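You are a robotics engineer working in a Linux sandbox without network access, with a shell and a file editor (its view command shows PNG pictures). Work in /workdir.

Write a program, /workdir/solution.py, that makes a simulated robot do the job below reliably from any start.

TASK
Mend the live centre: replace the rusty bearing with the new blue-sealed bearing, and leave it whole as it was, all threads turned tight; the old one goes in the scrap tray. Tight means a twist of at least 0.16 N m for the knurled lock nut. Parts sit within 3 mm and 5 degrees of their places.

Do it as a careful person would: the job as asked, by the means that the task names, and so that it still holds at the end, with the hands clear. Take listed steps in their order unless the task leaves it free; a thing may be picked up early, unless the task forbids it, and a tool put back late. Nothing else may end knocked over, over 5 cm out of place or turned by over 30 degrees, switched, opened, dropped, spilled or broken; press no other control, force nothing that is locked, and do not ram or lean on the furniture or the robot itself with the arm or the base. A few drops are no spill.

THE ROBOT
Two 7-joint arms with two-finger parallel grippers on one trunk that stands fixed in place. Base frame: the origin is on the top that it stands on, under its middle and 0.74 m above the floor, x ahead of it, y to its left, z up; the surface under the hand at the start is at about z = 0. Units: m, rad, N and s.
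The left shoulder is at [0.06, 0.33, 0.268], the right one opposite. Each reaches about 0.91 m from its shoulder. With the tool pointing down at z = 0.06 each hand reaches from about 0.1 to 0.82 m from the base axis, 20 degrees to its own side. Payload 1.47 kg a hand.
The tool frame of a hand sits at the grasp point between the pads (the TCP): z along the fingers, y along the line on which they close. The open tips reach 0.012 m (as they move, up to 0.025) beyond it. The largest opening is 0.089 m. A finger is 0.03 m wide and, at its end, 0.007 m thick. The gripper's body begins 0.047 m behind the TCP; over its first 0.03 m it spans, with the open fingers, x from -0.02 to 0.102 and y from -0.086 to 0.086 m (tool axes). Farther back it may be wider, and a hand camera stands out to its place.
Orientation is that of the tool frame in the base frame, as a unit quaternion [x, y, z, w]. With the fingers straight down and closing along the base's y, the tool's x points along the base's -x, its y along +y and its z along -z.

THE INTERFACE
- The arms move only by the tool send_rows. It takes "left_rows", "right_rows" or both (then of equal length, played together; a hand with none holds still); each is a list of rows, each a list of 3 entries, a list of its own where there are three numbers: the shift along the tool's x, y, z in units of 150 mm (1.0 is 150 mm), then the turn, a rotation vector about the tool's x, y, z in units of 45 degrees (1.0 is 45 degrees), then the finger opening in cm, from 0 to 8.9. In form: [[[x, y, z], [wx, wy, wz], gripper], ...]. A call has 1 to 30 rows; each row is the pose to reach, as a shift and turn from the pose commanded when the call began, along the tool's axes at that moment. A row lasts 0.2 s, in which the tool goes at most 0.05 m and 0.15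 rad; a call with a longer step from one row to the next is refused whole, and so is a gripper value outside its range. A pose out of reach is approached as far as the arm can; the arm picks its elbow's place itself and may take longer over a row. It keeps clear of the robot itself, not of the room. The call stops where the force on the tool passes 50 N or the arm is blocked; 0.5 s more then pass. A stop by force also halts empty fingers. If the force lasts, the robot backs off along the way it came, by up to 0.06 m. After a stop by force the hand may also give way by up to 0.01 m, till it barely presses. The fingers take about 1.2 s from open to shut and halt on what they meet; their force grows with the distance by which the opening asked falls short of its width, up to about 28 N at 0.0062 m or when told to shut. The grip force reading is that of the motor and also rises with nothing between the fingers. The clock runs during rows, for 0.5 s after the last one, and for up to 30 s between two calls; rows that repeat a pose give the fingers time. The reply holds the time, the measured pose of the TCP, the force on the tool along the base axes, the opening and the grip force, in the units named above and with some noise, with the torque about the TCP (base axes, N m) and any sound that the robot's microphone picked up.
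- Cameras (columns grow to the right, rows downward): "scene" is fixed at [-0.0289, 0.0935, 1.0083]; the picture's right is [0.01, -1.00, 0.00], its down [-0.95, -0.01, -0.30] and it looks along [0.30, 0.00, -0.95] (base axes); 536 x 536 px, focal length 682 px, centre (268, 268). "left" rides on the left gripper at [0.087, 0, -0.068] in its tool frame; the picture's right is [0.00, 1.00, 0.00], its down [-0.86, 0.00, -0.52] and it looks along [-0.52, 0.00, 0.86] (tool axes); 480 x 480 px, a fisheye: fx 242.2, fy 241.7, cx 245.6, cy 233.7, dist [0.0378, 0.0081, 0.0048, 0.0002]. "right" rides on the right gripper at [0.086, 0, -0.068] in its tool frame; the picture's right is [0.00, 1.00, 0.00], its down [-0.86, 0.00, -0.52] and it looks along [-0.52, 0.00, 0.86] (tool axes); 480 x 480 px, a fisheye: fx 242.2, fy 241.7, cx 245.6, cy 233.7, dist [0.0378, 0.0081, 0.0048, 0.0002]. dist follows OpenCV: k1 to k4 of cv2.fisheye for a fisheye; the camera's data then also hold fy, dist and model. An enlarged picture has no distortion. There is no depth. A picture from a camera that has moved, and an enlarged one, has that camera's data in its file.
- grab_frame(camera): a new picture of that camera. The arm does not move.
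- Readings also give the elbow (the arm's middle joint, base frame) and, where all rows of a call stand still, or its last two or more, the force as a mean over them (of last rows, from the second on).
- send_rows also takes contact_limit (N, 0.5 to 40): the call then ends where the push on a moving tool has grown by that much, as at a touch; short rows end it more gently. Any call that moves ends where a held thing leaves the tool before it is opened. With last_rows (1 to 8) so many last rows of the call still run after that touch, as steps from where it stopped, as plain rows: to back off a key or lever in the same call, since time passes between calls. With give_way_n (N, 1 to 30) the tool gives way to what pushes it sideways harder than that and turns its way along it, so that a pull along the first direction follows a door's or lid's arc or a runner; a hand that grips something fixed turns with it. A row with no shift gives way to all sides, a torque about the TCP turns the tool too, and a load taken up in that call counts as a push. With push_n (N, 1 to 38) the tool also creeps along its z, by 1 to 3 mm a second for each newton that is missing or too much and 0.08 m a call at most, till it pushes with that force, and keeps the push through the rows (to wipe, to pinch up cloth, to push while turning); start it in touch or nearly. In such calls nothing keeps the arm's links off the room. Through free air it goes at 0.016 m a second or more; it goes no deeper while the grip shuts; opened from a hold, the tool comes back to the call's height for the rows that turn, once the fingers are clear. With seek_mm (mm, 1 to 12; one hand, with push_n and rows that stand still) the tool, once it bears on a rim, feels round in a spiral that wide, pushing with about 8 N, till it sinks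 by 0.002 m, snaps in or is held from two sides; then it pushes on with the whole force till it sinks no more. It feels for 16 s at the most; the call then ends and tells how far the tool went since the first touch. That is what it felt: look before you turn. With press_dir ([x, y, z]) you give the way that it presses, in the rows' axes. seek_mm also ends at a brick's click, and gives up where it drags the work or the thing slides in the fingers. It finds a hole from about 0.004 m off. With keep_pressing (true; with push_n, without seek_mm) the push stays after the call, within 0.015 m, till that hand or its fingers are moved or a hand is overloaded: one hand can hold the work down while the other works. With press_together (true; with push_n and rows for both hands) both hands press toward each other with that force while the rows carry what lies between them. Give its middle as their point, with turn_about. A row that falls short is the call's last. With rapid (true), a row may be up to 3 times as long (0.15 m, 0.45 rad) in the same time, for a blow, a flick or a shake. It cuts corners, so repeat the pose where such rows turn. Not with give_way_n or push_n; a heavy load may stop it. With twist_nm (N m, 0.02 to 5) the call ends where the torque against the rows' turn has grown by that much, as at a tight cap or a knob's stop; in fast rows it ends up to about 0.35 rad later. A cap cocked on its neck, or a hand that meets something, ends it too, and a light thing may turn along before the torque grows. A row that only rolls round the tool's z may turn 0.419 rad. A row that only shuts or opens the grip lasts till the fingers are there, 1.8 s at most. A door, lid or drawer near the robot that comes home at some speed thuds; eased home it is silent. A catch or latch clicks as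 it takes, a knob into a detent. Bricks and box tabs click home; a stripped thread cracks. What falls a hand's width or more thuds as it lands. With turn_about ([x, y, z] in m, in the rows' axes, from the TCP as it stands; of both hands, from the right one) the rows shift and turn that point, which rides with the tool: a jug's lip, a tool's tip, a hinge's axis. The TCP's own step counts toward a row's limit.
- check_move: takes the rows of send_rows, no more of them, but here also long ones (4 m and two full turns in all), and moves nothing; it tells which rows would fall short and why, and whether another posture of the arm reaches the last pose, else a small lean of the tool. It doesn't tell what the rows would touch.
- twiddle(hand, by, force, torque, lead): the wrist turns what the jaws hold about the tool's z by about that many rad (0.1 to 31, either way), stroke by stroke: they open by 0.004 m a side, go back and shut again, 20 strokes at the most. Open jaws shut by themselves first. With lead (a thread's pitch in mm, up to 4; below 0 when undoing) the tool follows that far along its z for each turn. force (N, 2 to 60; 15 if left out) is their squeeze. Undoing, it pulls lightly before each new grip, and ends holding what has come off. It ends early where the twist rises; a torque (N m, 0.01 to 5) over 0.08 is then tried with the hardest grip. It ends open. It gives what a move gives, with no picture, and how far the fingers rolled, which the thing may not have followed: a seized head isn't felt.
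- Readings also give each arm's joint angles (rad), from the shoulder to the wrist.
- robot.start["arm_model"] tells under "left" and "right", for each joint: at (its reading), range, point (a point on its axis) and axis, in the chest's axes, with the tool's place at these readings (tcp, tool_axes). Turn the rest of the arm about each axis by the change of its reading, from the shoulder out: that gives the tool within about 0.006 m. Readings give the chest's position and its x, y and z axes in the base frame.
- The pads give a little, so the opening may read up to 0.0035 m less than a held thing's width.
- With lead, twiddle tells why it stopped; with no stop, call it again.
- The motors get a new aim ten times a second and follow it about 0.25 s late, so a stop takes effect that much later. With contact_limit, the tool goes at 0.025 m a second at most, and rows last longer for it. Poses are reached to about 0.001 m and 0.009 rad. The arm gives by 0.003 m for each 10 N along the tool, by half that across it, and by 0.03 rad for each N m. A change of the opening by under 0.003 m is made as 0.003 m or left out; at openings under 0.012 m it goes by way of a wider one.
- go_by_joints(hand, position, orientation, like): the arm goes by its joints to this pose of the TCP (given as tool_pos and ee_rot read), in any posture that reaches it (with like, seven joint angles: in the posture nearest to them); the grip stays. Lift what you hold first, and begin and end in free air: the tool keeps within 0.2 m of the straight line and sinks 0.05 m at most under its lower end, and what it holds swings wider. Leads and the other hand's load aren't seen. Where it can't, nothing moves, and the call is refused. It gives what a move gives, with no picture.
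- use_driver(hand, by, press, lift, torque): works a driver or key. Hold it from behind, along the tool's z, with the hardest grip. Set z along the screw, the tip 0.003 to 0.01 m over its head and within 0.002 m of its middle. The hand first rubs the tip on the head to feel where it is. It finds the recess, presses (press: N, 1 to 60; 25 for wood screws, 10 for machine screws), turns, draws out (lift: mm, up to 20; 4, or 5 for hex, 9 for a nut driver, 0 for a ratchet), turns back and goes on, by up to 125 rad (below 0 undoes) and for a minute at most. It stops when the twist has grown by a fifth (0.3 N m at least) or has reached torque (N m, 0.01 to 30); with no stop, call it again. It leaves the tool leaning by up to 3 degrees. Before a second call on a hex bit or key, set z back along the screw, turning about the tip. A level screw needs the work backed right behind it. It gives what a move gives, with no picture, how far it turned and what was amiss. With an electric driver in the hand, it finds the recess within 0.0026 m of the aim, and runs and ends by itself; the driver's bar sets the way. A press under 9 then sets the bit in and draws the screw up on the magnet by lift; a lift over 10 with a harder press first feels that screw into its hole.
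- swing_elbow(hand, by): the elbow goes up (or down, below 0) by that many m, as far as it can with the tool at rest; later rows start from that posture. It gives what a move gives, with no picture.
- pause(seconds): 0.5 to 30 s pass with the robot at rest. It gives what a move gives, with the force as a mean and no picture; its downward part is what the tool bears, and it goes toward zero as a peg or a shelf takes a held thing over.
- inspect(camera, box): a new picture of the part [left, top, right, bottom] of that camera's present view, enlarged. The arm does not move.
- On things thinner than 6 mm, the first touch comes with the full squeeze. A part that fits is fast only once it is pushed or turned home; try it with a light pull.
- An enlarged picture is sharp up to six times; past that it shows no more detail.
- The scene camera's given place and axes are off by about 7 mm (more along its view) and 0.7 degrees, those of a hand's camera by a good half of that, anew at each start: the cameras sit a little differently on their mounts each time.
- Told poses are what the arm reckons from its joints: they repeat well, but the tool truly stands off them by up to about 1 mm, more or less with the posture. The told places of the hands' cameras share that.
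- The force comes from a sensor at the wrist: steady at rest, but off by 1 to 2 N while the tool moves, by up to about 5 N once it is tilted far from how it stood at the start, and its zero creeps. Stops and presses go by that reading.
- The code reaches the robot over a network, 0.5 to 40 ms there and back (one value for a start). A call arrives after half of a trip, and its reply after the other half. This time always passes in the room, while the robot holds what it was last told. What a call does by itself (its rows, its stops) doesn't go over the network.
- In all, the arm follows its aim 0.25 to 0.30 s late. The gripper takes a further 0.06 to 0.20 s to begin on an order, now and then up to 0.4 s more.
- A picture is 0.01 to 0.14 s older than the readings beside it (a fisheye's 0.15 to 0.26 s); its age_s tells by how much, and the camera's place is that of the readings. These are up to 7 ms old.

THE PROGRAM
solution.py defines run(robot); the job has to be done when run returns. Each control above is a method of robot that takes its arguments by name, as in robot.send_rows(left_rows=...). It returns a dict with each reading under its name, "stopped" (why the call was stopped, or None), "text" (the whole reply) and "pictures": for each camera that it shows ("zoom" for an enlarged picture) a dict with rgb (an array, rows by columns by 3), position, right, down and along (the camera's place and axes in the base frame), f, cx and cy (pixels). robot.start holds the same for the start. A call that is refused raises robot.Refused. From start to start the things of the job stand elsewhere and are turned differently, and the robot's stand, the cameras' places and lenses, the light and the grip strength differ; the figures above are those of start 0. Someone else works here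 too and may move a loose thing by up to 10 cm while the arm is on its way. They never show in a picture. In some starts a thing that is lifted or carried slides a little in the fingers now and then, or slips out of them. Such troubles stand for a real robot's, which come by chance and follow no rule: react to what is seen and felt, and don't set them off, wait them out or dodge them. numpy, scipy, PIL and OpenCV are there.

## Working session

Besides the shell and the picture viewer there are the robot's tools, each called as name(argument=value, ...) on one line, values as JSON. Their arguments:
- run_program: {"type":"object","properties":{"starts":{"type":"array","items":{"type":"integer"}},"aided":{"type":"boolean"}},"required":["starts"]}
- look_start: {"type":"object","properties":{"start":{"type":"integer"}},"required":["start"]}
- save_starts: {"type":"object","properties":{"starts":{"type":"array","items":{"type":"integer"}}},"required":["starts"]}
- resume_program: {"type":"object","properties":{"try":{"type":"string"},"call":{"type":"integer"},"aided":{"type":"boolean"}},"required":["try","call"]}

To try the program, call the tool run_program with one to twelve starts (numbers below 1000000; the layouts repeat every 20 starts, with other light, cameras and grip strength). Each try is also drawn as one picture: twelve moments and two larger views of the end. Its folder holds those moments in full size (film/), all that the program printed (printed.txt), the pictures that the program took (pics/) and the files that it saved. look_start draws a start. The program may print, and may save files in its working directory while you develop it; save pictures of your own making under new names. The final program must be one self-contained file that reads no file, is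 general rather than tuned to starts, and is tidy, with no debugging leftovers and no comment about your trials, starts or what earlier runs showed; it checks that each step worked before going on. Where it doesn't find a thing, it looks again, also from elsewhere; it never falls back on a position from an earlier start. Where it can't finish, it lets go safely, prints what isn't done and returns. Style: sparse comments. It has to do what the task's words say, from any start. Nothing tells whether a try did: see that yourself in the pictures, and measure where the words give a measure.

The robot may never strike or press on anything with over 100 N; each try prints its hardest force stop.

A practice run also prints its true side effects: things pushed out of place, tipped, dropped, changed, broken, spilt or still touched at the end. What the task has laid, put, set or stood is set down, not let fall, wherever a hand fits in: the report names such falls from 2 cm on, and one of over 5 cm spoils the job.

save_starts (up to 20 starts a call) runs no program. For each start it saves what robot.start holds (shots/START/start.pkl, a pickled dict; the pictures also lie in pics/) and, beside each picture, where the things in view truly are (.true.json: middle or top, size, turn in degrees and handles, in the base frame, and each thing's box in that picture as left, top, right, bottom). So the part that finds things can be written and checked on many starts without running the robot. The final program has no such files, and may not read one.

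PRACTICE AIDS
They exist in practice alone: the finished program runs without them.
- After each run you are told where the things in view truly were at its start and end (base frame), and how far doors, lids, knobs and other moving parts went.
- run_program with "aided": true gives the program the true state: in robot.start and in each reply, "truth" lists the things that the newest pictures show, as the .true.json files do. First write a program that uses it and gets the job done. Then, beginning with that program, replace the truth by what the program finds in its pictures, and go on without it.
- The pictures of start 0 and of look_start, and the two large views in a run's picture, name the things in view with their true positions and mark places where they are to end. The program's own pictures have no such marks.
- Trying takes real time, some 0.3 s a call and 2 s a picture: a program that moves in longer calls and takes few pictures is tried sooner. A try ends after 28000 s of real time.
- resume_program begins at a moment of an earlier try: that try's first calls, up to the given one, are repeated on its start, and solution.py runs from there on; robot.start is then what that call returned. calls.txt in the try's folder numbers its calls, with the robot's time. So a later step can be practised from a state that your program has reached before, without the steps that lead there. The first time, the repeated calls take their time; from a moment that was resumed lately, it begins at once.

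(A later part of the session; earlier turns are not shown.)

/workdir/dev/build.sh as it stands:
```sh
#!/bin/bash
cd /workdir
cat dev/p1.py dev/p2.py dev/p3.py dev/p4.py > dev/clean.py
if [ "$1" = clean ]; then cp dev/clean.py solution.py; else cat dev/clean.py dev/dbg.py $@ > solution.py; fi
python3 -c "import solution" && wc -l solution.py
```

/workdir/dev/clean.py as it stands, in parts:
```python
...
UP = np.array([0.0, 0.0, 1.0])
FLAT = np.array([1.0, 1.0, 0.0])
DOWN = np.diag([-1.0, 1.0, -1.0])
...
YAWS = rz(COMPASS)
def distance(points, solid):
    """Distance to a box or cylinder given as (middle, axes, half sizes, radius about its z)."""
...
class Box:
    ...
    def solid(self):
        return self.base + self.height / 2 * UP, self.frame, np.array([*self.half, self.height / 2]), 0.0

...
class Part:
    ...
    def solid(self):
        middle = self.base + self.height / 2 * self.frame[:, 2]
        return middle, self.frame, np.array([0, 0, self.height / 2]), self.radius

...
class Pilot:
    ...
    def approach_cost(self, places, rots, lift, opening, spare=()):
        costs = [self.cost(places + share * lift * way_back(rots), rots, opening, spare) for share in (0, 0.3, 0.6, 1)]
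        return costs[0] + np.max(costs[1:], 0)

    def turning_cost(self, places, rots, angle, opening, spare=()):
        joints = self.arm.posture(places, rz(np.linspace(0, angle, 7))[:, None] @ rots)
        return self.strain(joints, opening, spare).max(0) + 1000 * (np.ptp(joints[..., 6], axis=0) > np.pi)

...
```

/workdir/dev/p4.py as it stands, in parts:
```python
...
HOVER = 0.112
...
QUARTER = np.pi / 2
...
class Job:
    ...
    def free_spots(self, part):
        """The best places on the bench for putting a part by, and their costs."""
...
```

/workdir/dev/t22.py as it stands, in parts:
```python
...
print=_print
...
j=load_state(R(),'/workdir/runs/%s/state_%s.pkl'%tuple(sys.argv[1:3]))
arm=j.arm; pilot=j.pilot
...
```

View /workdir/runs/060_start454/film.png

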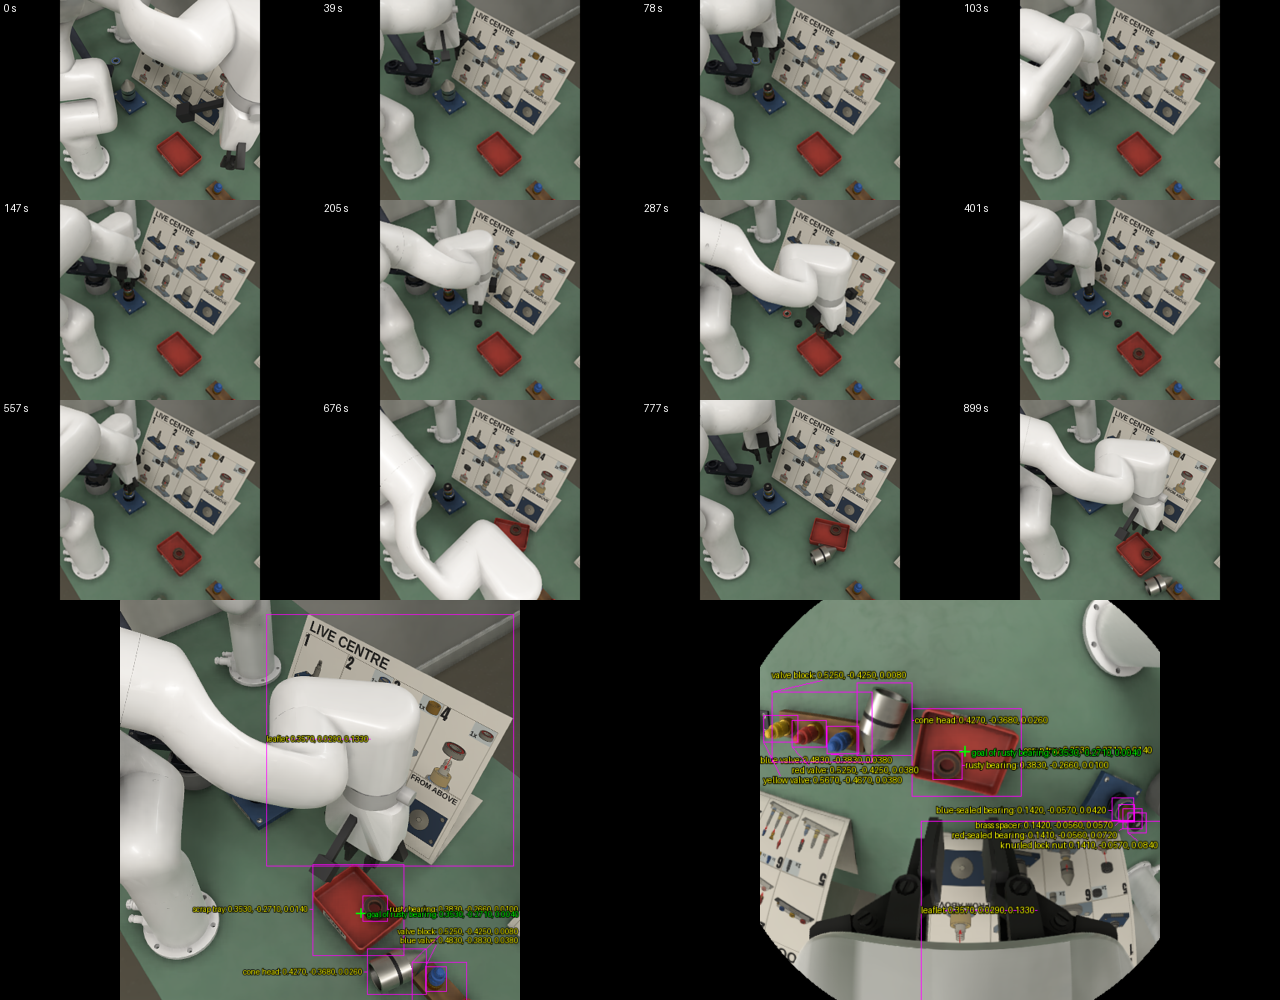

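```bash
cd /workdir; cut -c1-210 runs/060_start454/log.txt | head -130
```

```text
   spot plate True 
   spot scrap tray True est [ 0.375 -0.19   0.   ] true [0.387, -0.19, 0.014] tilt 0 z [0.0, 0.028] @777 err [-12.  -0.   0.]
   spot blue bearing False 
      #1 780.5 go_b p=[0.3297, 0.3295, 0.4799] yaw=-158 tilt=0.2 F=[0.3, -0.6, 0.4] Tz=-0.020 w=0.0888  
   hover left [0.3299 0.3299 0.48  ] strain 0.02 q [ 0.035 -0.546 -0.017  1.798 -0.012  1.89  -2.731]
      #3 781.6 go_b p=[0.1412, -0.0559, 0.3298] yaw=112 tilt=0.2 F=[0.5, 1.1, 0.6] Tz=0.010 w=0.0240  
      #4 783.7 go_b p=[0.1141, 0.0894, 0.3404] yaw=100 tilt=0.2 F=[0.5, 1.1, 0.6] Tz=0.010 w=0.0240  
      #7 786.5 go_b p=[0.2358, 0.0577, 0.3402] yaw=50 tilt=0.3 F=[0.3, 1.2, 0.5] Tz=0.010 w=0.0240  
      #10 788.4 go_b p=[0.2894, -0.0579, 0.3394] yaw=-0 tilt=0.1 F=[0.4, 1.0, 0.7] Tz=0.010 w=0.0240  
      #13 790.5 go_b p=[0.2358, -0.1727, 0.3403] yaw=-50 tilt=0.0 F=[0.4, 1.1, 0.6] Tz=0.000 w=0.0240  
      #16 793.3 go_b p=[0.1128, -0.2051, 0.3399] yaw=-100 tilt=0.1 F=[0.4, 1.4, 0.6] Tz=0.010 w=0.0240  
   spot plate True 
   spot scrap tray True est [ 0.3875 -0.1888  0.    ] true [0.387, -0.19, 0.014] tilt 0 z [0.0, 0.028] @793 err [0.5 1.2 0. ]
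   spot blue bearing False 
      #19 798.0 go_b p=[0.1462, -0.053, 0.1701] yaw=-72 tilt=0.1 F=[0.5, 1.0, 0.7] Tz=0.000 w=0.0240  
      #22 801.5 go_b p=[0.145, -0.0528, 0.1697] yaw=-0 tilt=0.2 F=[0.4, 1.0, 0.6] Tz=0.010 w=0.0240  
      #25 803.2 go_b p=[0.1451, -0.0523, 0.2506] yaw=-0 tilt=0.3 F=[0.3, 1.0, 0.2] Tz=0.020 w=0.0240  
      #26 806.7 go_b p=[0.1452, -0.0523, 0.2503] yaw=144 tilt=0.2 F=[0.0, 1.0, 0.6] Tz=0.010 w=0.0240  
      #27 807.8 go_b p=[0.1444, -0.0522, 0.1701] yaw=144 tilt=0.3 F=[0.3, 0.9, 0.3] Tz=0.010 w=0.0240  
      #30 810.5 go_b p=[0.1447, -0.0523, 0.1701] yaw=-144 tilt=0.1 F=[0.7, 1.0, 0.6] Tz=0.010 w=0.0240  
   share 0.45
   mount 0.4493808433657787 [-0.001  -0.0022  0.0014 -0.0092  0.0004 -0.0047] [ 0.1421 -0.0558  0.    ]
   spot scrap tray True est [ 0.3846 -0.1883  0.    ] true [0.387, -0.19, 0.014] tilt 0 z [0.0, 0.028] @810 err [-2.4  1.7  0. ]
   spot blue bearing False 
   calibrated right None [-0.001  -0.0022  0.0014 -0.0092  0.0004 -0.0047] est [ 0.1421 -0.0558  0.032 ] true [0.372, -0.274, 0.026] tilt 90 z [-0.011, 0.063] @810 err [-229.9  218.2   50.5] walls [(([-0.71,  0
>> tidy  t=810 #32
>> hunt scrap tray t=810 #32
      #33 816.0 go_b p=[0.2541, -0.2694, 0.3001] yaw=-180 tilt=0.2 F=[0.2, 1.3, 0.3] Tz=0.010 w=0.0240  
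      #36 818.8 go_b p=[0.3038, -0.1822, 0.3002] yaw=120 tilt=0.0 F=[0.2, 1.0, 0.4] Tz=0.010 w=0.0240  
      #39 821.0 go_b p=[0.4044, -0.1828, 0.2999] yaw=60 tilt=0.1 F=[0.8, 1.1, 1.2] Tz=0.000 w=0.0240  
      #42 823.2 go_b p=[0.4542, -0.2691, 0.3004] yaw=-0 tilt=0.0 F=[0.7, 1.3, 0.5] Tz=0.010 w=0.0240  
      #45 825.4 go_b p=[0.4037, -0.3562, 0.2997] yaw=-60 tilt=0.3 F=[0.6, 1.1, 0.5] Tz=0.010 w=0.0240  
      #48 827.8 go_b p=[0.3041, -0.3556, 0.3001] yaw=-120 tilt=0.2 F=[0.6, 1.2, 0.7] Tz=0.010 w=0.0240  
   search scrap tray 6 views 0.55 0.6s [('0.76', ([ 0.392, -0.195,  0.014]), ([0., 0., 1.])), ('0.49', ([ 0.356, -0.183,  0.014]), ([0., 0., 1.])), ('0.45', ([ 0.368, -0.219,  0.014]), ([0., 0., 1.])), ('0.39',
   search scrap tray 6 views 0.18 0.2s [('0.75', ([ 0.384, -0.197,  0.014]), ([0., 0., 1.])), ('0.47', ([ 0.354, -0.185,  0.014]), ([0., 0., 1.])), ('0.46', ([ 0.378, -0.233,  0.014]), ([0., 0., 1.])), ('0.37',
      #51 831.3 go_b p=[0.3853, -0.2071, 0.2202] yaw=-120 tilt=0.1 F=[0.3, 1.0, 0.7] Tz=0.010 w=0.0240  
      #54 833.8 go_b p=[0.3981, -0.2068, 0.2204] yaw=-60 tilt=0.2 F=[0.3, 1.0, 0.5] Tz=0.010 w=0.0240  
      #57 836.3 go_b p=[0.4042, -0.1954, 0.2201] yaw=0 tilt=0.0 F=[0.8, 1.2, 0.5] Tz=0.010 w=0.0240  
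      #60 838.4 go_b p=[0.4045, -0.1954, 0.2502] yaw=-0 tilt=0.0 F=[0.2, 1.2, 0.4] Tz=0.010 w=0.0240  
      #61 841.5 go_b p=[0.3851, -0.1841, 0.2495] yaw=120 tilt=0.2 F=[0.4, 1.1, 0.6] Tz=0.010 w=0.0240  
      #62 842.3 go_b p=[0.3855, -0.1838, 0.2197] yaw=120 tilt=0.2 F=[0.4, 1.2, 0.4] Tz=0.010 w=0.0240  
      #65 844.8 go_b p=[0.3791, -0.1955, 0.2197] yaw=-180 tilt=0.2 F=[0.6, 1.2, 0.7] Tz=0.010 w=0.0240  
   search scrap tray 5 views 0.08200609733428363 0.8s [('0.78', ([ 0.382 , -0.1893,  0.014 ]), ([0., 0., 1.])), ('0.50', ([ 0.3662, -0.214 ,  0.014 ]), ([0., 0., 1.])), ('0.46', ([ 0.403 , -0.2125,  0.014 ]), (
   examine scrap tray True [ 0.392 -0.195  0.014] est [ 0.382  -0.1893  0.    ] true [0.387, -0.19, 0.014] tilt 0 z [0.0, 0.028] @845 err [-5.   0.7  0. ] [0. 0. 1.]
>> slide_tray  t=845 #67
      #68 846.8 send1 p=[0.3791, -0.1953, 0.2197] yaw=-180 tilt=0.2 F=[0.7, 1.0, 0.6] Tz=0.020 w=0.0240  
      #69 848.0 go_b p=[0.3794, -0.1953, 0.2505] yaw=-180 tilt=0.2 F=[0.7, 0.8, 0.4] Tz=0.010 w=0.0240  
      #70 854.4 go_b p=[0.3204, -0.1788, 0.2503] yaw=-100 tilt=0.2 F=[0.3, 1.0, 0.6] Tz=0.010 w=0.0240  
      #71 855.5 go_b p=[0.3197, -0.1784, 0.1557] yaw=-100 tilt=0.3 F=[0.2, 0.9, 1.2] Tz=0.010 w=0.0240  
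   hover right [ 0.32   -0.1783  0.156 ] strain 0.00 q [ 0.51  -0.496  0.021  2.724  0.009  0.913  2.271]
      #73 859.2 send16 p=[0.32, -0.1787, 0.0787] yaw=-100 tilt=0.1 F=[0.4, 1.2, 0.5] Tz=0.020 w=0.0240 {'contact_limit': 10} 
      #74 862.2 send12 p=[0.3201, -0.1782, 0.0442] yaw=-100 tilt=0.1 F=[0.5, 0.9, 0.8] Tz=0.020 w=0.0240 {'contact_limit': 5} 
      #75 863.7 send2 p=[0.3202, -0.1782, 0.0441] yaw=-100 tilt=0.2 F=[0.6, 1.4, 0.9] Tz=0.040 w=0.0028  
      #76 866.3 send10 p=[0.3093, -0.2245, 0.0441] yaw=-135 tilt=0.3 F=[0.4, 1.5, 0.9] Tz=0.030 w=0.0028 {'contact_limit': 8} 
      #77 867.6 send2 p=[0.3093, -0.2246, 0.0441] yaw=-135 tilt=0.3 F=[0.4, 1.2, 0.5] Tz=0.010 w=0.0240  
      #78 869.8 send8 p=[0.3091, -0.2245, 0.1567] yaw=-135 tilt=0.3 F=[0.5, 1.4, 0.7] Tz=0.000 w=0.0240  
>> hunt scrap tray t=870 #78
      #79 871.5 go_b p=[0.304, -0.3558, 0.3003] yaw=-120 tilt=0.1 F=[0.6, 1.2, 0.7] Tz=0.010 w=0.0240  
      #82 873.9 go_b p=[0.4042, -0.3552, 0.3005] yaw=-60 tilt=0.0 F=[-0.4, 0.8, 0.4] Tz=0.020 w=0.0240  
      #85 876.2 go_b p=[0.4543, -0.2686, 0.3004] yaw=0 tilt=0.3 F=[0.2, 1.1, 0.9] Tz=0.010 w=0.0240  
      #88 878.3 go_b p=[0.4035, -0.1821, 0.3002] yaw=60 tilt=0.0 F=[0.3, 1.0, 0.6] Tz=0.010 w=0.0240  
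      #91 880.6 go_b p=[0.3039, -0.1822, 0.3] yaw=120 tilt=0.3 F=[0.4, 0.9, 0.6] Tz=0.000 w=0.0240  
      #94 883.4 go_b p=[0.2536, -0.2697, 0.3002] yaw=-180 tilt=0.3 F=[0.4, 1.3, 0.4] Tz=0.010 w=0.0240  
   search scrap tray 6 views 0.55 0.5s [('0.95', ([ 0.356, -0.267,  0.014]), ([0., 0., 1.])), ('0.60', ([ 0.332, -0.291,  0.014]), ([0., 0., 1.])), ('0.58', ([ 0.332, -0.243,  0.014]), ([0., 0., 1.])), ('0.50',
   search scrap tray 6 views 0.18 0.1s [('0.97', ([ 0.354, -0.269,  0.014]), ([0., 0., 1.])), ('0.60', ([ 0.33 , -0.245,  0.014]), ([0., 0., 1.])), ('0.55', ([ 0.33 , -0.293,  0.014]), ([0., 0., 1.])), ('0.53',
      #97 885.8 go_b p=[0.3408, -0.2691, 0.2202] yaw=-180 tilt=0.1 F=[0.6, 1.1, 0.7] Tz=0.010 w=0.0240  
      #100 888.3 go_b p=[0.3477, -0.258, 0.2198] yaw=120 tilt=0.1 F=[0.5, 1.1, 0.6] Tz=0.010 w=0.0240  
      #103 890.8 go_b p=[0.361, -0.2579, 0.2195] yaw=60 tilt=0.0 F=[0.3, 1.2, 0.4] Tz=0.020 w=0.0240  
      #106 893.2 go_b p=[0.3669, -0.2691, 0.22] yaw=0 tilt=0.1 F=[0.2, 1.1, 0.4] Tz=0.010 w=0.0240  
      #109 895.7 go_b p=[0.3607, -0.2807, 0.2201] yaw=-60 tilt=0.3 F=[0.3, 1.1, 0.7] Tz=0.020 w=0.0240  
      #112 898.2 go_b p=[0.3475, -0.2799, 0.2197] yaw=-120 tilt=0.2 F=[0.6, 1.0, 0.5] Tz=0.010 w=0.0240  
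   search scrap tray 6 views 0.08200609733428363 0.8s [('0.98', ([ 0.353 , -0.2678,  0.014 ]), ([0., 0., 1.])), ('0.60', ([ 0.3282, -0.2498,  0.014 ]), ([0., 0., 1.])), ('0.54', ([ 0.3845, -0.2723,  0.014 ]), (
   examine scrap tray True [ 0.354 -0.269  0.014] est [ 0.353  -0.2678  0.    ] true [0.353, -0.271, 0.014] tilt 0 z [0.0, 0.028] @898 err [-0.   3.2  0. ] [0. 0. 1.]
The tray is back est [ 0.353  -0.2678  0.    ] true [0.353, -0.271, 0.014] tilt 0 z [0.0, 0.028] @898 err [-0.   3.2  0. ]
```

```bash
cd /workdir; dev/build.sh clean; cat > /tmp/q.py <<'EOF'
part=j.cone
spots,cost=j.free_spots(part)
sh=arm.shoulder*FLAT
def arc(a,b):
    za=(a[0]-sh[0])+1j*(a[1]-sh[1]); zb=(b[:,0]-sh[0])+1j*(b[:,1]-sh[1])
    s=np.linspace(0,1,12)[:,None]
    z=((1-s)*abs(za)+s*abs(zb))*np.exp(1j*((1-s)*np.angle(za)+s*np.angle(zb)))
    return sh+np.stack([z.real,z.imag,0*z.real],-1)
d=distance(arc(arm.pos,spots),j.tray.solid()).min(0)
S,flat=np.repeat(spots,len(YAWS),0),np.tile(YAWS@DOWN,(len(spots),1,1))
op=2*part.radius+0.024
turning=pilot.turning_cost(S+part.hold*UP,flat,QUARTER,op); ret=pilot.approach_cost(S+part.hold*UP,flat,HOVER,op)
tot=(cost+2*(np.minimum(ret,15)+np.minimum(turning,15)).reshape(len(cost),-1).min(1))+ret.reshape(len(cost),-1).min(1)
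for k in np.argsort(tot)[:int(N)]: print(spots[k][:2],'cost %.1f total %.1f tray %.3f'%(cost[k],tot[k],d[k]))
EOF
python3 dev/t22.py 054_start434 26 "N=22;exec(open('/tmp/q.py').read())" | tail -22; for s in 401 402 404 405 407 408 412 413 418 419; do k=$(ls runs/054_start$s | grep state_ | sed 's/state_//;s/.pkl//' | sort -n | sed -n 2p); echo $s $(python3 dev/t22.py 054_start$s $k "N=1;exec(open('/tmp/q.py').read())" | tail -1); done; for s in 052_start366 053_start383; do k=$(ls runs/$s | grep state_ | sed 's/state_//;s/.pkl//' | sort -n | sed -n 2p); echo $s;  python3 dev/t22.py $s $k "N=6;exec(open('/tmp/q.py').read())" | tail -6; done
```

```text
1449 solution.py
[ 0.3054 -0.4547] cost 5.5 total 5.5 tray 0.000
[ 0.2939 -0.427 ] cost 8.2 total 8.2 tray 0.000
[ 0.2678 -0.1548] cost 12.2 total 12.3 tray 0.080
[ 0.2825 -0.3993] cost 13.0 total 18.4 tray 0.000
[ 0.2383 -0.1844] cost 16.9 total 23.6 tray 0.076
[ 0.22   -0.1606] cost 21.7 total 27.0 tray 0.106
[-0.007  -0.1187] cost 21.9 total 33.5 tray 0.236
[ 0.244  -0.1366] cost 19.7 total 33.7 tray 0.109
[ 0.271  -0.3716] cost 19.0 total 36.0 tray 0.000
[ 0.0208 -0.1072] cost 29.1 total 40.3 tray 0.236
[ 0.2916 -0.1731] cost 35.2 total 41.0 tray 0.051
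[-0.0347 -0.1301] cost 13.5 total 43.1 tray 0.236
[ 0.0485 -0.0957] cost 36.7 total 50.5 tray 0.236
[ 0.2565 -0.2082] cost 43.6 total 51.9 tray 0.046
[ 0.2017 -0.1368] cost 52.2 total 54.7 tray 0.136
[ 0.3844 -0.3748] cost 57.5 total 74.1 tray 0.000
[ 0.2202 -0.1183] cost 50.7 total 77.1 tray 0.139
[ 0.4026 -0.3986] cost 53.7 total 78.2 tray 0.000
[ 0.1791 -0.1498] cost 63.2 total 80.4 tray 0.141
[-0.0475 -0.0822] cost 42.0 total 90.7 tray 0.236
[ 0.4582 -0.3009] cost 68.0 total 90.9 tray 0.027
[ 0.0417 -0.0705] cost 58.6 total 91.5 tray 0.236
401 [0.1336 0.0621] cost 3.2 total 3.2 tray 0.160
402 [0.2382 0.7277] cost 2.2 total 2.2 tray 0.236
404 [0.1118 0.0978] cost 2.3 total 2.3 tray 0.202
405 [0.2352 0.1982] cost 1.9 total 1.9 tray 0.236
407 [0.1375 0.6848] cost 1.9 total 1.9 tray 0.232
408 [0.2834 0.086 ] cost 1.9 total 1.9 tray 0.235
412 [0.3059 0.1413] cost 2.6 total 2.6 tray 0.232
413 [0.3433 0.3639] cost 2.2 total 2.2 tray 0.235
418 [0.3443 0.3641] cost 2.5 total 2.5 tray 0.235
419 [0.0594 0.6254] cost 2.0 total 2.0 tray 0.232
052_start366
[ 0.0938 -0.1403] cost 2.1 total 2.2 tray 0.109
[0.351  0.3522] cost 3.7 total 3.7 tray 0.236
[0.3625 0.3799] cost 4.0 total 4.0 tray 0.236
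[0.374  0.4077] cost 4.4 total 4.4 tray 0.236
[ 0.1482 -0.1374] cost 4.4 total 4.4 tray 0.089
[ 0.2707 -0.1374] cost 4.5 total 4.5 tray 0.089
053_start383
[0.3758 0.0084] cost 2.2 total 2.2 tray 0.109
[0.3443 0.3624] cost 2.2 total 2.2 tray 0.236
[0.3558 0.3901] cost 2.5 total 2.5 tray 0.236
[0.3328 0.3346] cost 2.6 total 2.6 tray 0.236
[0.3672 0.4178] cost 2.8 total 2.8 tray 0.236
[0.3787 0.4455] cost 3.1 total 3.1 tray 0.236
```

```bash
cd /workdir; dev/build.sh clean; md5sum solution.py; awk 'length>124{print FNR": "length}' solution.py; sed -n '/# Seeing it through/,$p' solution.py
```

```text
1449 solution.py
bcde5f2dff8fef5f58ca8a7f39333f42  solution.py
    # Seeing it through

    def persist(self, step, part):
        for attempt in range(12):
            try:
                if attempt:
                    self.recover(part)
                return step(part)
            except Mishap as mishap:
                print(f'Trying again: {mishap}.')
        if not (part is self.rusty and self.is_scrapped(part)):
            raise Trouble(f'the {part.name} could not be handled')
        self.rise(HOVER + part.hold)

    def recover(self, part):
        """Backs off and, unless the hand still holds the part, finds out where it has got to."""
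        arm, last = self.arm, part.base
        if arm.held:
            self.rise(HOVER + part.hold)
            return
        self.upset = True
        if not arm.opening:
            arm.still(1, 2 * part.radius + 0.016)
        if not self.feel_for(part):
            part.base = last
            self.hunt(part)
        elif not part.squat and part.base[2] > part.seat + 0.008:
            self.size_up(part)

    def tidy(self):
        """Looks whether a falling part has knocked the tray out of place, and if so puts that right."""
        tray, home = self.tray, self.home
        if not self.upset or home.base is None:
            return
        for _ in range(4):
            self.hunt(tray)
            twist = (Rotation.from_matrix(home.frame @ tray.frame.T).as_rotvec()[2] + QUARTER) % np.pi - QUARTER
            if np.linalg.norm(home.base - tray.base) < 0.03 and abs(twist) < 0.35:
                return
            self.slide_tray(home.base, rz(twist))
        raise Trouble('the scrap tray does not go back')

    def slide_tray(self, base, twist):
        """Pinches a wall of the tray, above what lies in it, and slides it along the bench."""
        arm, tray, spare = self.arm, self.tray, [self.tray, self.rusty]
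        walls = [(side, rz(side) @ [0, half - 0.002, tray.height - 0.009])
                 for side, half in zip(COMPASS[::4], [*tray.half[::-1]] * 2)]
        poses = [tip_poses(wall, [side, side + np.pi], PITCHES, [0, -0.025, 0.025]) for side, wall in walls]
        grips, rots, awkward = map(np.concatenate, zip(*poses))
        grips, rots = grips @ tray.frame.T, tray.frame @ rots
        places, ends = tray.base + grips, base + grips @ twist.T
        arm.still(1, 0.024)
        extra = 3 * awkward + self.pilot.approach_cost(ends, twist @ rots, HOVER, arm.opening, spare)
        best = self.pilot.hover(places, rots, HOVER, arm.opening, extra + self.misgivings(places, rots), spare)
        self.blocked.append((places[best], rots[best]))
        if self.lower(places[best]) < 0.003:
            arm.still(opening=0.0)
            arm.line(ends[best], twist @ rots[best], step=0.005, contact_limit=8)
            arm.still(opening=0.024)
            tray.base, tray.frame = base, twist @ tray.frame
        self.rise(places[best, 2] + HOVER)

    def withdraw(self):
        """Puts down what the hand may still hold and takes the hand clear."""
        arm = self.arm
        with suppress(Mishap):
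            if arm.held:
                self.rise(HOVER + arm.held.hold)
                self.park(arm.held)
        with suppress(Mishap):
            if arm.held:
                arm.line(arm.pos * FLAT, step=0.003, contact_limit=4)
                self.release()
        self.rise(0.22)


def run(robot):
    job = Job(robot)
    steps = list(job.steps())
    try:
        while steps:
            steps[0][1]()
            steps.pop(0)
        print('The live centre is mended.')
    except (Trouble, Mishap, robot.Refused) as trouble:
        print(f'Giving up: {trouble}. Not done: {"; ".join(name for name, _ in steps)}.')
    if job.arm:
        with suppress(Trouble, Mishap, robot.Refused):
            job.withdraw()
```

run_program(starts=[460,461,463,465,467,468,469,471,472,476,494,514])

```text
start 460: the program ran to its end; ended at 594 s after 328 calls; force stops 0; side effects: none; picture: runs/061_start460/film.png
truly, at the start (base frame, m): blue-sealed bearing middle [0.338, 0.219, 0.006], turned 20.0 degrees; cone head middle [0.26, 0.16, 0.076], turned -90.0 degrees; centre scrap top [0.26, -0.14, 0.004], turned -90.0 degrees; leaflet middle [0.524, 0.221, 0.133], turned -93.0 degrees; scrap tray middle [0.26, -0.14, 0.014], turned -90.0 degrees; blue valve middle [0.27, -0.31, 0.038], turned -90.0 degrees
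truly, at the end (base frame, m): blue-sealed bearing middle [0.26, 0.16, 0.042], turned -3.0 degrees; brass spacer middle [0.26, 0.16, 0.057], turned -90.0 degrees; red-sealed bearing middle [0.26, 0.16, 0.072], turned -157.0 degrees; cone head middle [0.261, 0.159, 0.076], turned -135.0 degrees; knurled lock nut middle [0.26, 0.16, 0.084], turned 1.0 degrees; rusty bearing middle [0.261, -0.141, 0.01], turned -135.0 degrees; centre scrap top [0.26, -0.14, 0.004], turned -90.0 degrees; leaflet middle [0.524, 0.221, 0.133], turned -93.0 degrees; scrap tray middle [0.26, -0.14, 0.014], turned -90.0 degrees; leaflet middle [0.539, -0.53, 0.133], turned -90.0 degrees
The lock nut has taken 0.42 N m.
The live centre is mended.

start 461: the program ran to its end; ended at 761 s after 439 calls; force stops 0; side effects: none; picture: runs/061_start461/film.png
truly, at the start (base frame, m): blue-sealed bearing middle [0.122, 0.196, 0.006], turned -32.0 degrees; cone head middle [0.26, 0.16, 0.076], turned -90.0 degrees; centre scrap top [0.26, -0.14, 0.004], turned -90.0 degrees; leaflet middle [0.501, 0.111, 0.133], turned -85.0 degrees; scrap tray middle [0.26, -0.14, 0.014], turned -90.0 degrees
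truly, at the end (base frame, m): blue-sealed bearing middle [0.26, 0.16, 0.042], turned -146.0 degrees; cone head middle [0.26, 0.159, 0.076], turned 90.0 degrees; rusty bearing middle [0.259, -0.14, 0.01], turned -45.0 degrees; centre scrap top [0.26, -0.14, 0.004], turned -90.0 degrees; scrap tray middle [0.26, -0.14, 0.014], turned -90.0 degrees; blue valve middle [0.27, -0.31, 0.038], turned -90.0 degrees; red valve middle [0.27, -0.37, 0.038], turned -90.0 degrees; valve block middle [0.27, -0.37, 0.008], turned -90.0 degrees; yellow valve middle [0.27, -0.43, 0.038], turned -90.0 degrees; leaflet middle [0.501, 0.111, 0.133], turned -85.0 degrees
Trying again: the fingers have not closed on the spacer as they should.
The lock nut has taken 0.39 N m.
The live centre is mended.

start 463: the program ran to its end; ended at 729 s after 437 calls; force stops 0; side effects: none; picture: runs/061_start463/film.png
truly, at the start (base frame, m): blue-sealed bearing middle [0.393, 0.158, 0.006], turned -57.0 degrees; cone head middle [0.26, 0.16, 0.076], turned -90.0 degrees; centre scrap top [0.26, -0.14, 0.004], turned -90.0 degrees; leaflet middle [0.581, 0.134, 0.133], turned -90.0 degrees; scrap tray middle [0.26, -0.14, 0.014], turned -90.0 degrees
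truly, at the end (base frame, m): cone head middle [0.26, 0.16, 0.076], turned -135.0 degrees; rusty bearing middle [0.262, -0.141, 0.01], turned 151.0 degrees; centre scrap top [0.26, -0.14, 0.004], turned -90.0 degrees; scrap tray middle [0.26, -0.14, 0.014], turned -90.0 degrees; blue valve middle [0.27, -0.31, 0.038], turned -90.0 degrees; red valve middle [0.27, -0.37, 0.038], turned -90.0 degrees; valve block middle [0.27, -0.37, 0.008], turned -90.0 degrees; yellow valve middle [0.27, -0.43, 0.038], turned -90.0 degrees; leaflet middle [0.581, 0.134, 0.133], turned -90.0 degrees; leaflet middle [0.539, -0.53, 0.133], turned -90.0 degrees
Trying again: the red bearing has slipped out.
Trying again: the spacer has slipped out.
The lock nut has taken 0.37 N m.
The live centre is mended.

start 465: the program ran to its end; ended at 640 s after 345 calls; force stops 0; side effects: none; picture: runs/061_start465/film.png
truly, at the start (base frame, m): blue-sealed bearing middle [0.102, 0.205, 0.006], turned 125.0 degrees; cone head middle [0.21, 0.01, 0.076], turned -90.0 degrees; centre scrap top [0.21, -0.29, 0.004], turned -90.0 degrees; leaflet middle [0.508, 0.06, 0.133], turned -85.0 degrees; scrap tray middle [0.21, -0.29, 0.014], turned -90.0 degrees
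truly, at the end (base frame, m): blue-sealed bearing middle [0.21, 0.01, 0.042], turned 169.0 degrees; cone head middle [0.21, 0.01, 0.076], turned -91.0 degrees; rusty bearing middle [0.214, -0.29, 0.01], turned -179.0 degrees; centre scrap top [0.21, -0.29, 0.004], turned -90.0 degrees; leaflet middle [0.508, 0.06, 0.133], turned -85.0 degrees; scrap tray middle [0.21, -0.29, 0.014], turned -90.0 degrees
The lock nut has taken 0.33 N m.
The live centre is mended.

start 467: the program ran to its end; ended at 613 s after 332 calls; force stops 0; side effects: none; picture: runs/061_start467/film.png
truly, at the start (base frame, m): blue-sealed bearing middle [0.038, 0.796, 0.006], turned -71.0 degrees; cone head middle [0.21, 0.51, 0.076], turned -90.0 degrees; centre scrap top [0.21, 0.21, 0.004], turned -90.0 degrees; blue valve middle [0.22, 0.04, 0.038], turned -90.0 degrees; red valve middle [0.22, -0.02, 0.038], turned -90.0 degrees; leaflet middle [0.489, -0.18, 0.133], turned -90.0 degrees; yellow valve middle [0.22, -0.08, 0.038], turned -90.0 degrees; valve block middle [0.22, -0.02, 0.008], turned -90.0 degrees; scrap tray middle [0.21, 0.21, 0.014], turned -90.0 degrees
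truly, at the end (base frame, m): blue-sealed bearing middle [0.21, 0.51, 0.042], turned -138.0 degrees; brass spacer middle [0.21, 0.51, 0.057], turned -135.0 degrees; red-sealed bearing middle [0.21, 0.51, 0.072], turned -91.0 degrees; cone head middle [0.21, 0.511, 0.076], turned -112.0 degrees; knurled lock nut middle [0.21, 0.51, 0.084], turned 51.0 degrees; rusty bearing middle [0.209, 0.21, 0.01], turned 112.0 degrees; centre scrap top [0.21, 0.209, 0.004], turned -90.0 degrees; leaflet middle [0.443, 0.559, 0.133], turned -98.0 degrees; scrap tray middle [0.21, 0.209, 0.014], turned -90.0 degrees; leaflet middle [0.489, -0.18, 0.133], turned -90.0 degrees
The lock nut has taken 0.35 N m.
The live centre is mended.

start 468: the program ran to its end; ended at 588 s after 328 calls; force stops 0; side effects: none; picture: runs/061_start468/film.png
truly, at the start (base frame, m): blue-sealed bearing middle [0.163, 0.048, 0.006], turned -150.0 degrees; cone head middle [0.21, -0.09, 0.076], turned -90.0 degrees; centre scrap top [0.21, -0.39, 0.004], turned -90.0 degrees; leaflet middle [0.475, -0.079, 0.133], turned -106.0 degrees; blue valve middle [0.22, -0.56, 0.038], turned -90.0 degrees; red valve middle [0.22, -0.62, 0.038], turned -90.0 degrees; leaflet middle [0.489, -0.78, 0.133], turned -90.0 degrees; yellow valve middle [0.22, -0.68, 0.038], turned -90.0 degrees; scrap tray middle [0.21, -0.39, 0.014], turned -90.0 degrees
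truly, at the end (base frame, m): blue-sealed bearing middle [0.21, -0.09, 0.042], turned -150.0 degrees; cone head middle [0.21, -0.09, 0.076], turned -112.0 degrees; rusty bearing middle [0.209, -0.391, 0.01], turned -1.0 degrees; centre scrap top [0.21, -0.39, 0.004], turned -90.0 degrees; leaflet middle [0.475, -0.079, 0.133], turned -106.0 degrees; scrap tray middle [0.21, -0.39, 0.014], turned -90.0 degrees
The lock nut has taken 0.36 N m.
The live centre is mended.

start 469: the program ran to its end; ended at 795 s after 438 calls; force stops 0; side effects: none; picture: runs/061_start469/film.png
truly, at the start (base frame, m): blue-sealed bearing middle [0.028, 0.704, 0.006], turned 102.0 degrees; cone head middle [0.21, 0.51, 0.076], turned -90.0 degrees; centre scrap top [0.21, 0.21, 0.004], turned -90.0 degrees; blue valve middle [0.22, 0.04, 0.038], turned -90.0 degrees; red valve middle [0.22, -0.02, 0.038], turned -90.0 degrees; leaflet middle [0.489, -0.18, 0.133], turned -90.0 degrees; yellow valve middle [0.22, -0.08, 0.038], turned -90.0 degrees; valve block middle [0.22, -0.02, 0.008], turned -90.0 degrees; scrap tray middle [0.21, 0.21, 0.014], turned -90.0 degrees; leaflet middle [0.382, 0.494, 0.133], turned -90.0 degrees
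truly, at the end (base frame, m): cone head middle [0.21, 0.51, 0.076], turned -33.0 degrees; rusty bearing middle [0.212, 0.21, 0.01], turned 67.0 degrees; centre scrap top [0.21, 0.21, 0.004], turned -90.0 degrees; scrap tray middle [0.21, 0.21, 0.014], turned -90.0 degrees; blue valve middle [0.22, 0.04, 0.038], turned -90.0 degrees; red valve middle [0.22, -0.02, 0.038], turned -90.0 degrees; valve block middle [0.22, -0.02, 0.008], turned -90.0 degrees; leaflet middle [0.382, 0.494, 0.133], turned -90.0 degrees; yellow valve middle [0.22, -0.08, 0.038], turned -90.0 degrees; leaflet middle [0.489, -0.18, 0.133], turned -90.0 degrees
The lock nut has taken 0.42 N m.
Trying again: the cone head has slipped out.
The live centre is mended.

start 471: the program ran to its end; ended at 591 s after 328 calls; force stops 0; side effects: none; picture: runs/061_start471/film.png
truly, at the start (base frame, m): blue-sealed bearing middle [0.302, 0.372, 0.006], turned 137.0 degrees; cone head middle [0.26, 0.16, 0.076], turned -90.0 degrees; centre scrap top [0.26, -0.14, 0.004], turned -90.0 degrees; leaflet middle [0.513, 0.044, 0.133], turned -80.0 degrees; scrap tray middle [0.26, -0.14, 0.014], turned -90.0 degrees
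truly, at the end (base frame, m): blue-sealed bearing middle [0.26, 0.16, 0.042], turned 92.0 degrees; brass spacer middle [0.26, 0.16, 0.057], turned -158.0 degrees; red-sealed bearing middle [0.26, 0.16, 0.072], turned -135.0 degrees; cone head middle [0.26, 0.16, 0.076], turned -45.0 degrees; knurled lock nut middle [0.26, 0.16, 0.084], turned 84.0 degrees; rusty bearing middle [0.26, -0.139, 0.01], turned -135.0 degrees; centre scrap top [0.26, -0.14, 0.004], turned -90.0 degrees; leaflet middle [0.513, 0.044, 0.133], turned -80.0 degrees; scrap tray middle [0.26, -0.14, 0.014], turned -90.0 degrees; leaflet middle [0.539, -0.53, 0.133], turned -90.0 degrees
The lock nut has taken 0.46 N m.
The live centre is mended.

start 472: the program ran to its end; ended at 681 s after 404 calls; force stops 0; side effects: none; picture: runs/061_start472/film.png
truly, at the start (base frame, m): blue-sealed bearing middle [0.186, 0.07, 0.006], turned 159.0 degrees; cone head middle [0.21, -0.09, 0.076], turned -90.0 degrees; centre scrap top [0.21, -0.39, 0.004], turned -90.0 degrees; leaflet middle [0.474, -0.064, 0.133], turned -106.0 degrees; blue valve middle [0.22, -0.56, 0.038], turned -90.0 degrees; red valve middle [0.22, -0.62, 0.038], turned -90.0 degrees; yellow valve middle [0.22, -0.68, 0.038], turned -90.0 degrees; leaflet middle [0.489, -0.78, 0.133], turned -90.0 degrees; valve block middle [0.22, -0.62, 0.008], turned -90.0 degrees; scrap tray middle [0.21, -0.39, 0.014], turned -90.0 degrees
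truly, at the end (base frame, m): blue-sealed bearing middle [0.21, -0.09, 0.042], turned 158.0 degrees; cone head middle [0.209, -0.09, 0.076], turned -157.0 degrees; rusty bearing middle [0.208, -0.389, 0.01], turned 135.0 degrees; centre scrap top [0.212, -0.391, 0.004], turned -91.0 degrees; scrap tray middle [0.212, -0.391, 0.014], turned -91.0 degrees; blue valve middle [0.22, -0.56, 0.038], turned -90.0 degrees; red valve middle [0.22, -0.62, 0.038], turned -90.0 degrees; valve block middle [0.22, -0.62, 0.008], turned -90.0 degrees; yellow valve middle [0.22, -0.68, 0.038], turned -90.0 degrees; leaflet middle [0.474, -0.064, 0.133], turned -106.0 degrees
Trying again: the red bearing has slipped out.
The lock nut has taken 0.41 N m.
The live centre is mended.

start 476: the program ran to its end; ended at 609 s after 340 calls; force stops 0; side effects: none; picture: runs/061_start476/film.png
truly, at the start (base frame, m): blue-sealed bearing middle [0.347, 0.297, 0.006], turned 71.0 degrees; cone head middle [0.26, 0.16, 0.076], turned -90.0 degrees; centre scrap top [0.26, -0.14, 0.004], turned -90.0 degrees; leaflet middle [0.521, 0.123, 0.133], turned -84.0 degrees; scrap tray middle [0.26, -0.14, 0.014], turned -90.0 degrees
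truly, at the end (base frame, m): blue-sealed bearing middle [0.26, 0.16, 0.042], turned 3.0 degrees; brass spacer middle [0.26, 0.16, 0.057], turned -113.0 degrees; red-sealed bearing middle [0.26, 0.16, 0.072], turned -90.0 degrees; cone head middle [0.261, 0.16, 0.076], turned -158.0 degrees; rusty bearing middle [0.261, -0.141, 0.01], turned 179.0 degrees; centre scrap top [0.26, -0.14, 0.004], turned -90.0 degrees; leaflet middle [0.521, 0.123, 0.133], turned -84.0 degrees; scrap tray middle [0.26, -0.14, 0.014], turned -90.0 degrees; leaflet middle [0.539, -0.53, 0.133], turned -90.0 degrees
The lock nut has taken 0.40 N m.
The live centre is mended.

start 494: the program ran to its end; ended at 770 s after 438 calls; force stops 0; side effects: none; picture: runs/061_start494/film.png
truly, at the start (base frame, m): blue-sealed bearing middle [0.044, 0.141, 0.006], turned 24.0 degrees; cone head middle [0.141, -0.057, 0.076], turned -45.0 degrees; centre scrap top [0.354, -0.269, 0.004], turned -45.0 degrees; leaflet middle [0.355, 0.022, 0.133], turned -35.0 degrees; blue valve middle [0.481, -0.382, 0.038], turned -45.0 degrees; red valve middle [0.523, -0.424, 0.038], turned -45.0 degrees; scrap tray middle [0.354, -0.269, 0.014], turned -45.0 degrees; valve block middle [0.523, -0.424, 0.008], turned -45.0 degrees; yellow valve middle [0.566, -0.466, 0.038], turned -45.0 degrees
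truly, at the end (base frame, m): cone head middle [0.142, -0.057, 0.076], turned -158.0 degrees; rusty bearing middle [0.353, -0.269, 0.01], turned 134.0 degrees; centre scrap top [0.354, -0.269, 0.004], turned -45.0 degrees; scrap tray middle [0.354, -0.269, 0.014], turned -45.0 degrees; blue valve middle [0.481, -0.382, 0.038], turned -45.0 degrees; red valve middle [0.523, -0.424, 0.038], turned -45.0 degrees; leaflet middle [0.355, 0.022, 0.133], turned -35.0 degrees; valve block middle [0.523, -0.424, 0.008], turned -45.0 degrees; yellow valve middle [0.566, -0.466, 0.038], turned -45.0 degrees
Trying again: the rusty bearing has slipped out.
Trying again: the fingers met something on the way to the blue bearing.
The lock nut has taken 0.47 N m.
The live centre is mended.

start 514: the program ran to its end; ended at 674 s after 362 calls; force stops 0; side effects: none; picture: runs/061_start514/film.png
truly, at the start (base frame, m): blue-sealed bearing middle [0.044, 0.141, 0.006], turned 24.0 degrees; cone head middle [0.141, -0.057, 0.076], turned -45.0 degrees; centre scrap top [0.354, -0.269, 0.004], turned -45.0 degrees; leaflet middle [0.355, 0.022, 0.133], turned -35.0 degrees; blue valve middle [0.481, -0.382, 0.038], turned -45.0 degrees; red valve middle [0.523, -0.424, 0.038], turned -45.0 degrees; yellow valve middle [0.566, -0.466, 0.038], turned -45.0 degrees; valve block middle [0.523, -0.424, 0.008], turned -45.0 degrees; scrap tray middle [0.354, -0.269, 0.014], turned -45.0 degrees
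truly, at the end (base frame, m): blue-sealed bearing middle [0.141, -0.057, 0.042], turned -22.0 degrees; cone head middle [0.141, -0.057, 0.076], turned -45.0 degrees; rusty bearing middle [0.355, -0.269, 0.01], turned 152.0 degrees; centre scrap top [0.354, -0.269, 0.004], turned -45.0 degrees; leaflet middle [0.355, 0.022, 0.133], turned -35.0 degrees; scrap tray middle [0.354, -0.269, 0.014], turned -45.0 degrees
The lock nut has taken 0.33 N m.
The live centre is mended.
```

```bash
cd /workdir; python3 -c "
import cv2,numpy as np,glob
rows=[]
for s in (463,469,494):
    f=sorted(glob.glob(f'runs/061_start{s}/film/*.png'))
    ims=[cv2.resize(cv2.imread(k),(440,440)) for k in f[-4:]]
    for im,k in zip(ims,f[-4:]): cv2.putText(im,f'{s} '+k.split('/')[-1],(5,20),0,0.6,(0,255,255),2)
    rows.append(np.hstack(ims))
cv2.imwrite('/tmp/m.png',np.vstack(rows))
"
```

```text
(no output)
```

View /tmp/m.png

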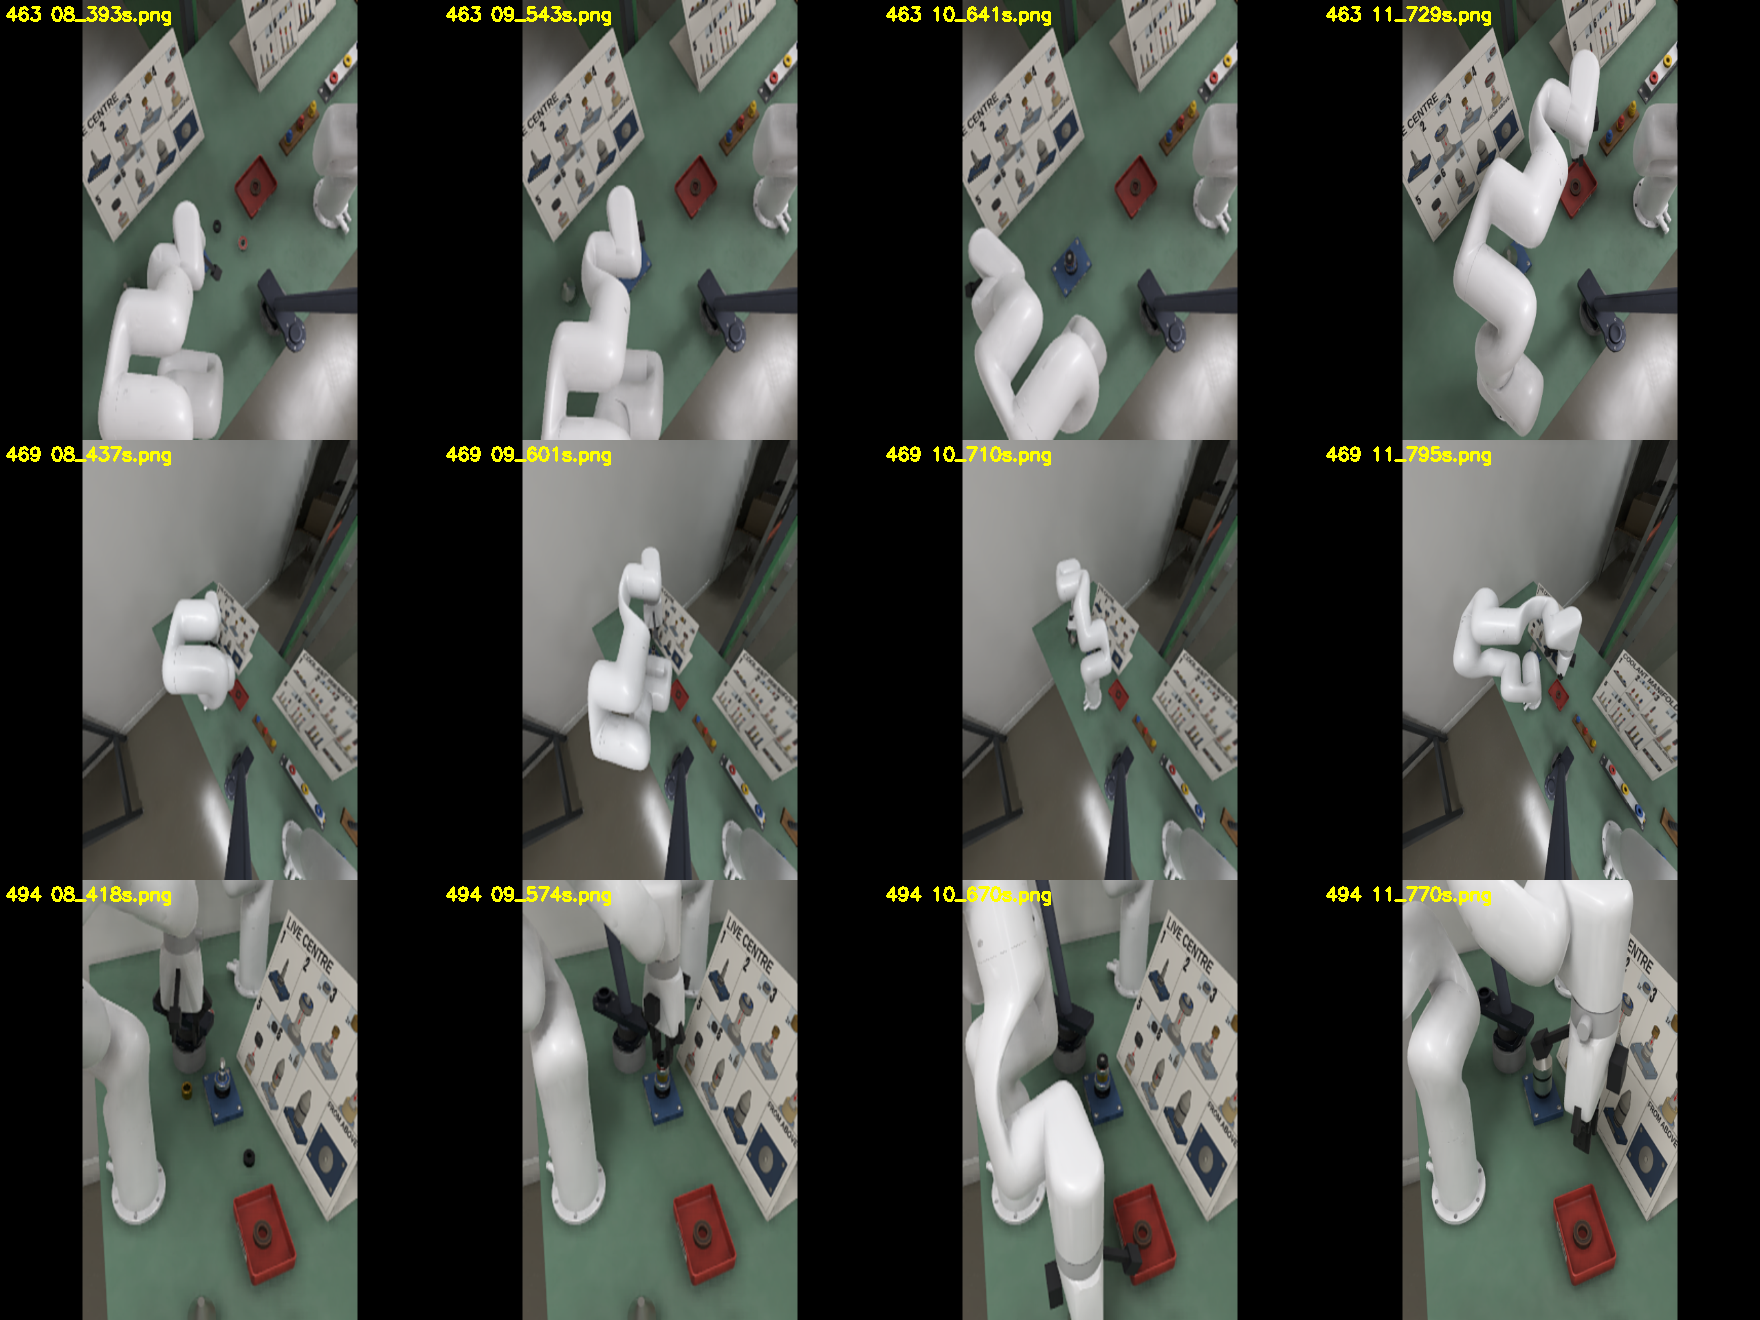

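```bash
cd /workdir; python3 -c "
import cv2,numpy as np,glob
f=sorted(glob.glob('runs/061_start469/pics/*_left.png'))
f=[k for k in f if int(k.split('/')[-1][:3])>340]
print([k.split('/')[-1][:3] for k in f])
f=f[1:4]+f[-8:-5]
ims=[cv2.imread(k) for k in f]
for im,k in zip(ims,f): cv2.putText(im,k.split('/')[-1],(5,20),0,0.6,(0,255,255),2)
cv2.imwrite('/tmp/m.png',np.vstack([np.hstack(ims[:3]),np.hstack(ims[3:6])]))
"
```

```text
['345', '365', '368', '371', '374', '377', '382', '387', '390', '393', '396', '429', '454', '457', '460', '463', '466', '469', '472', '475', '479', '482', '485', '488']
```

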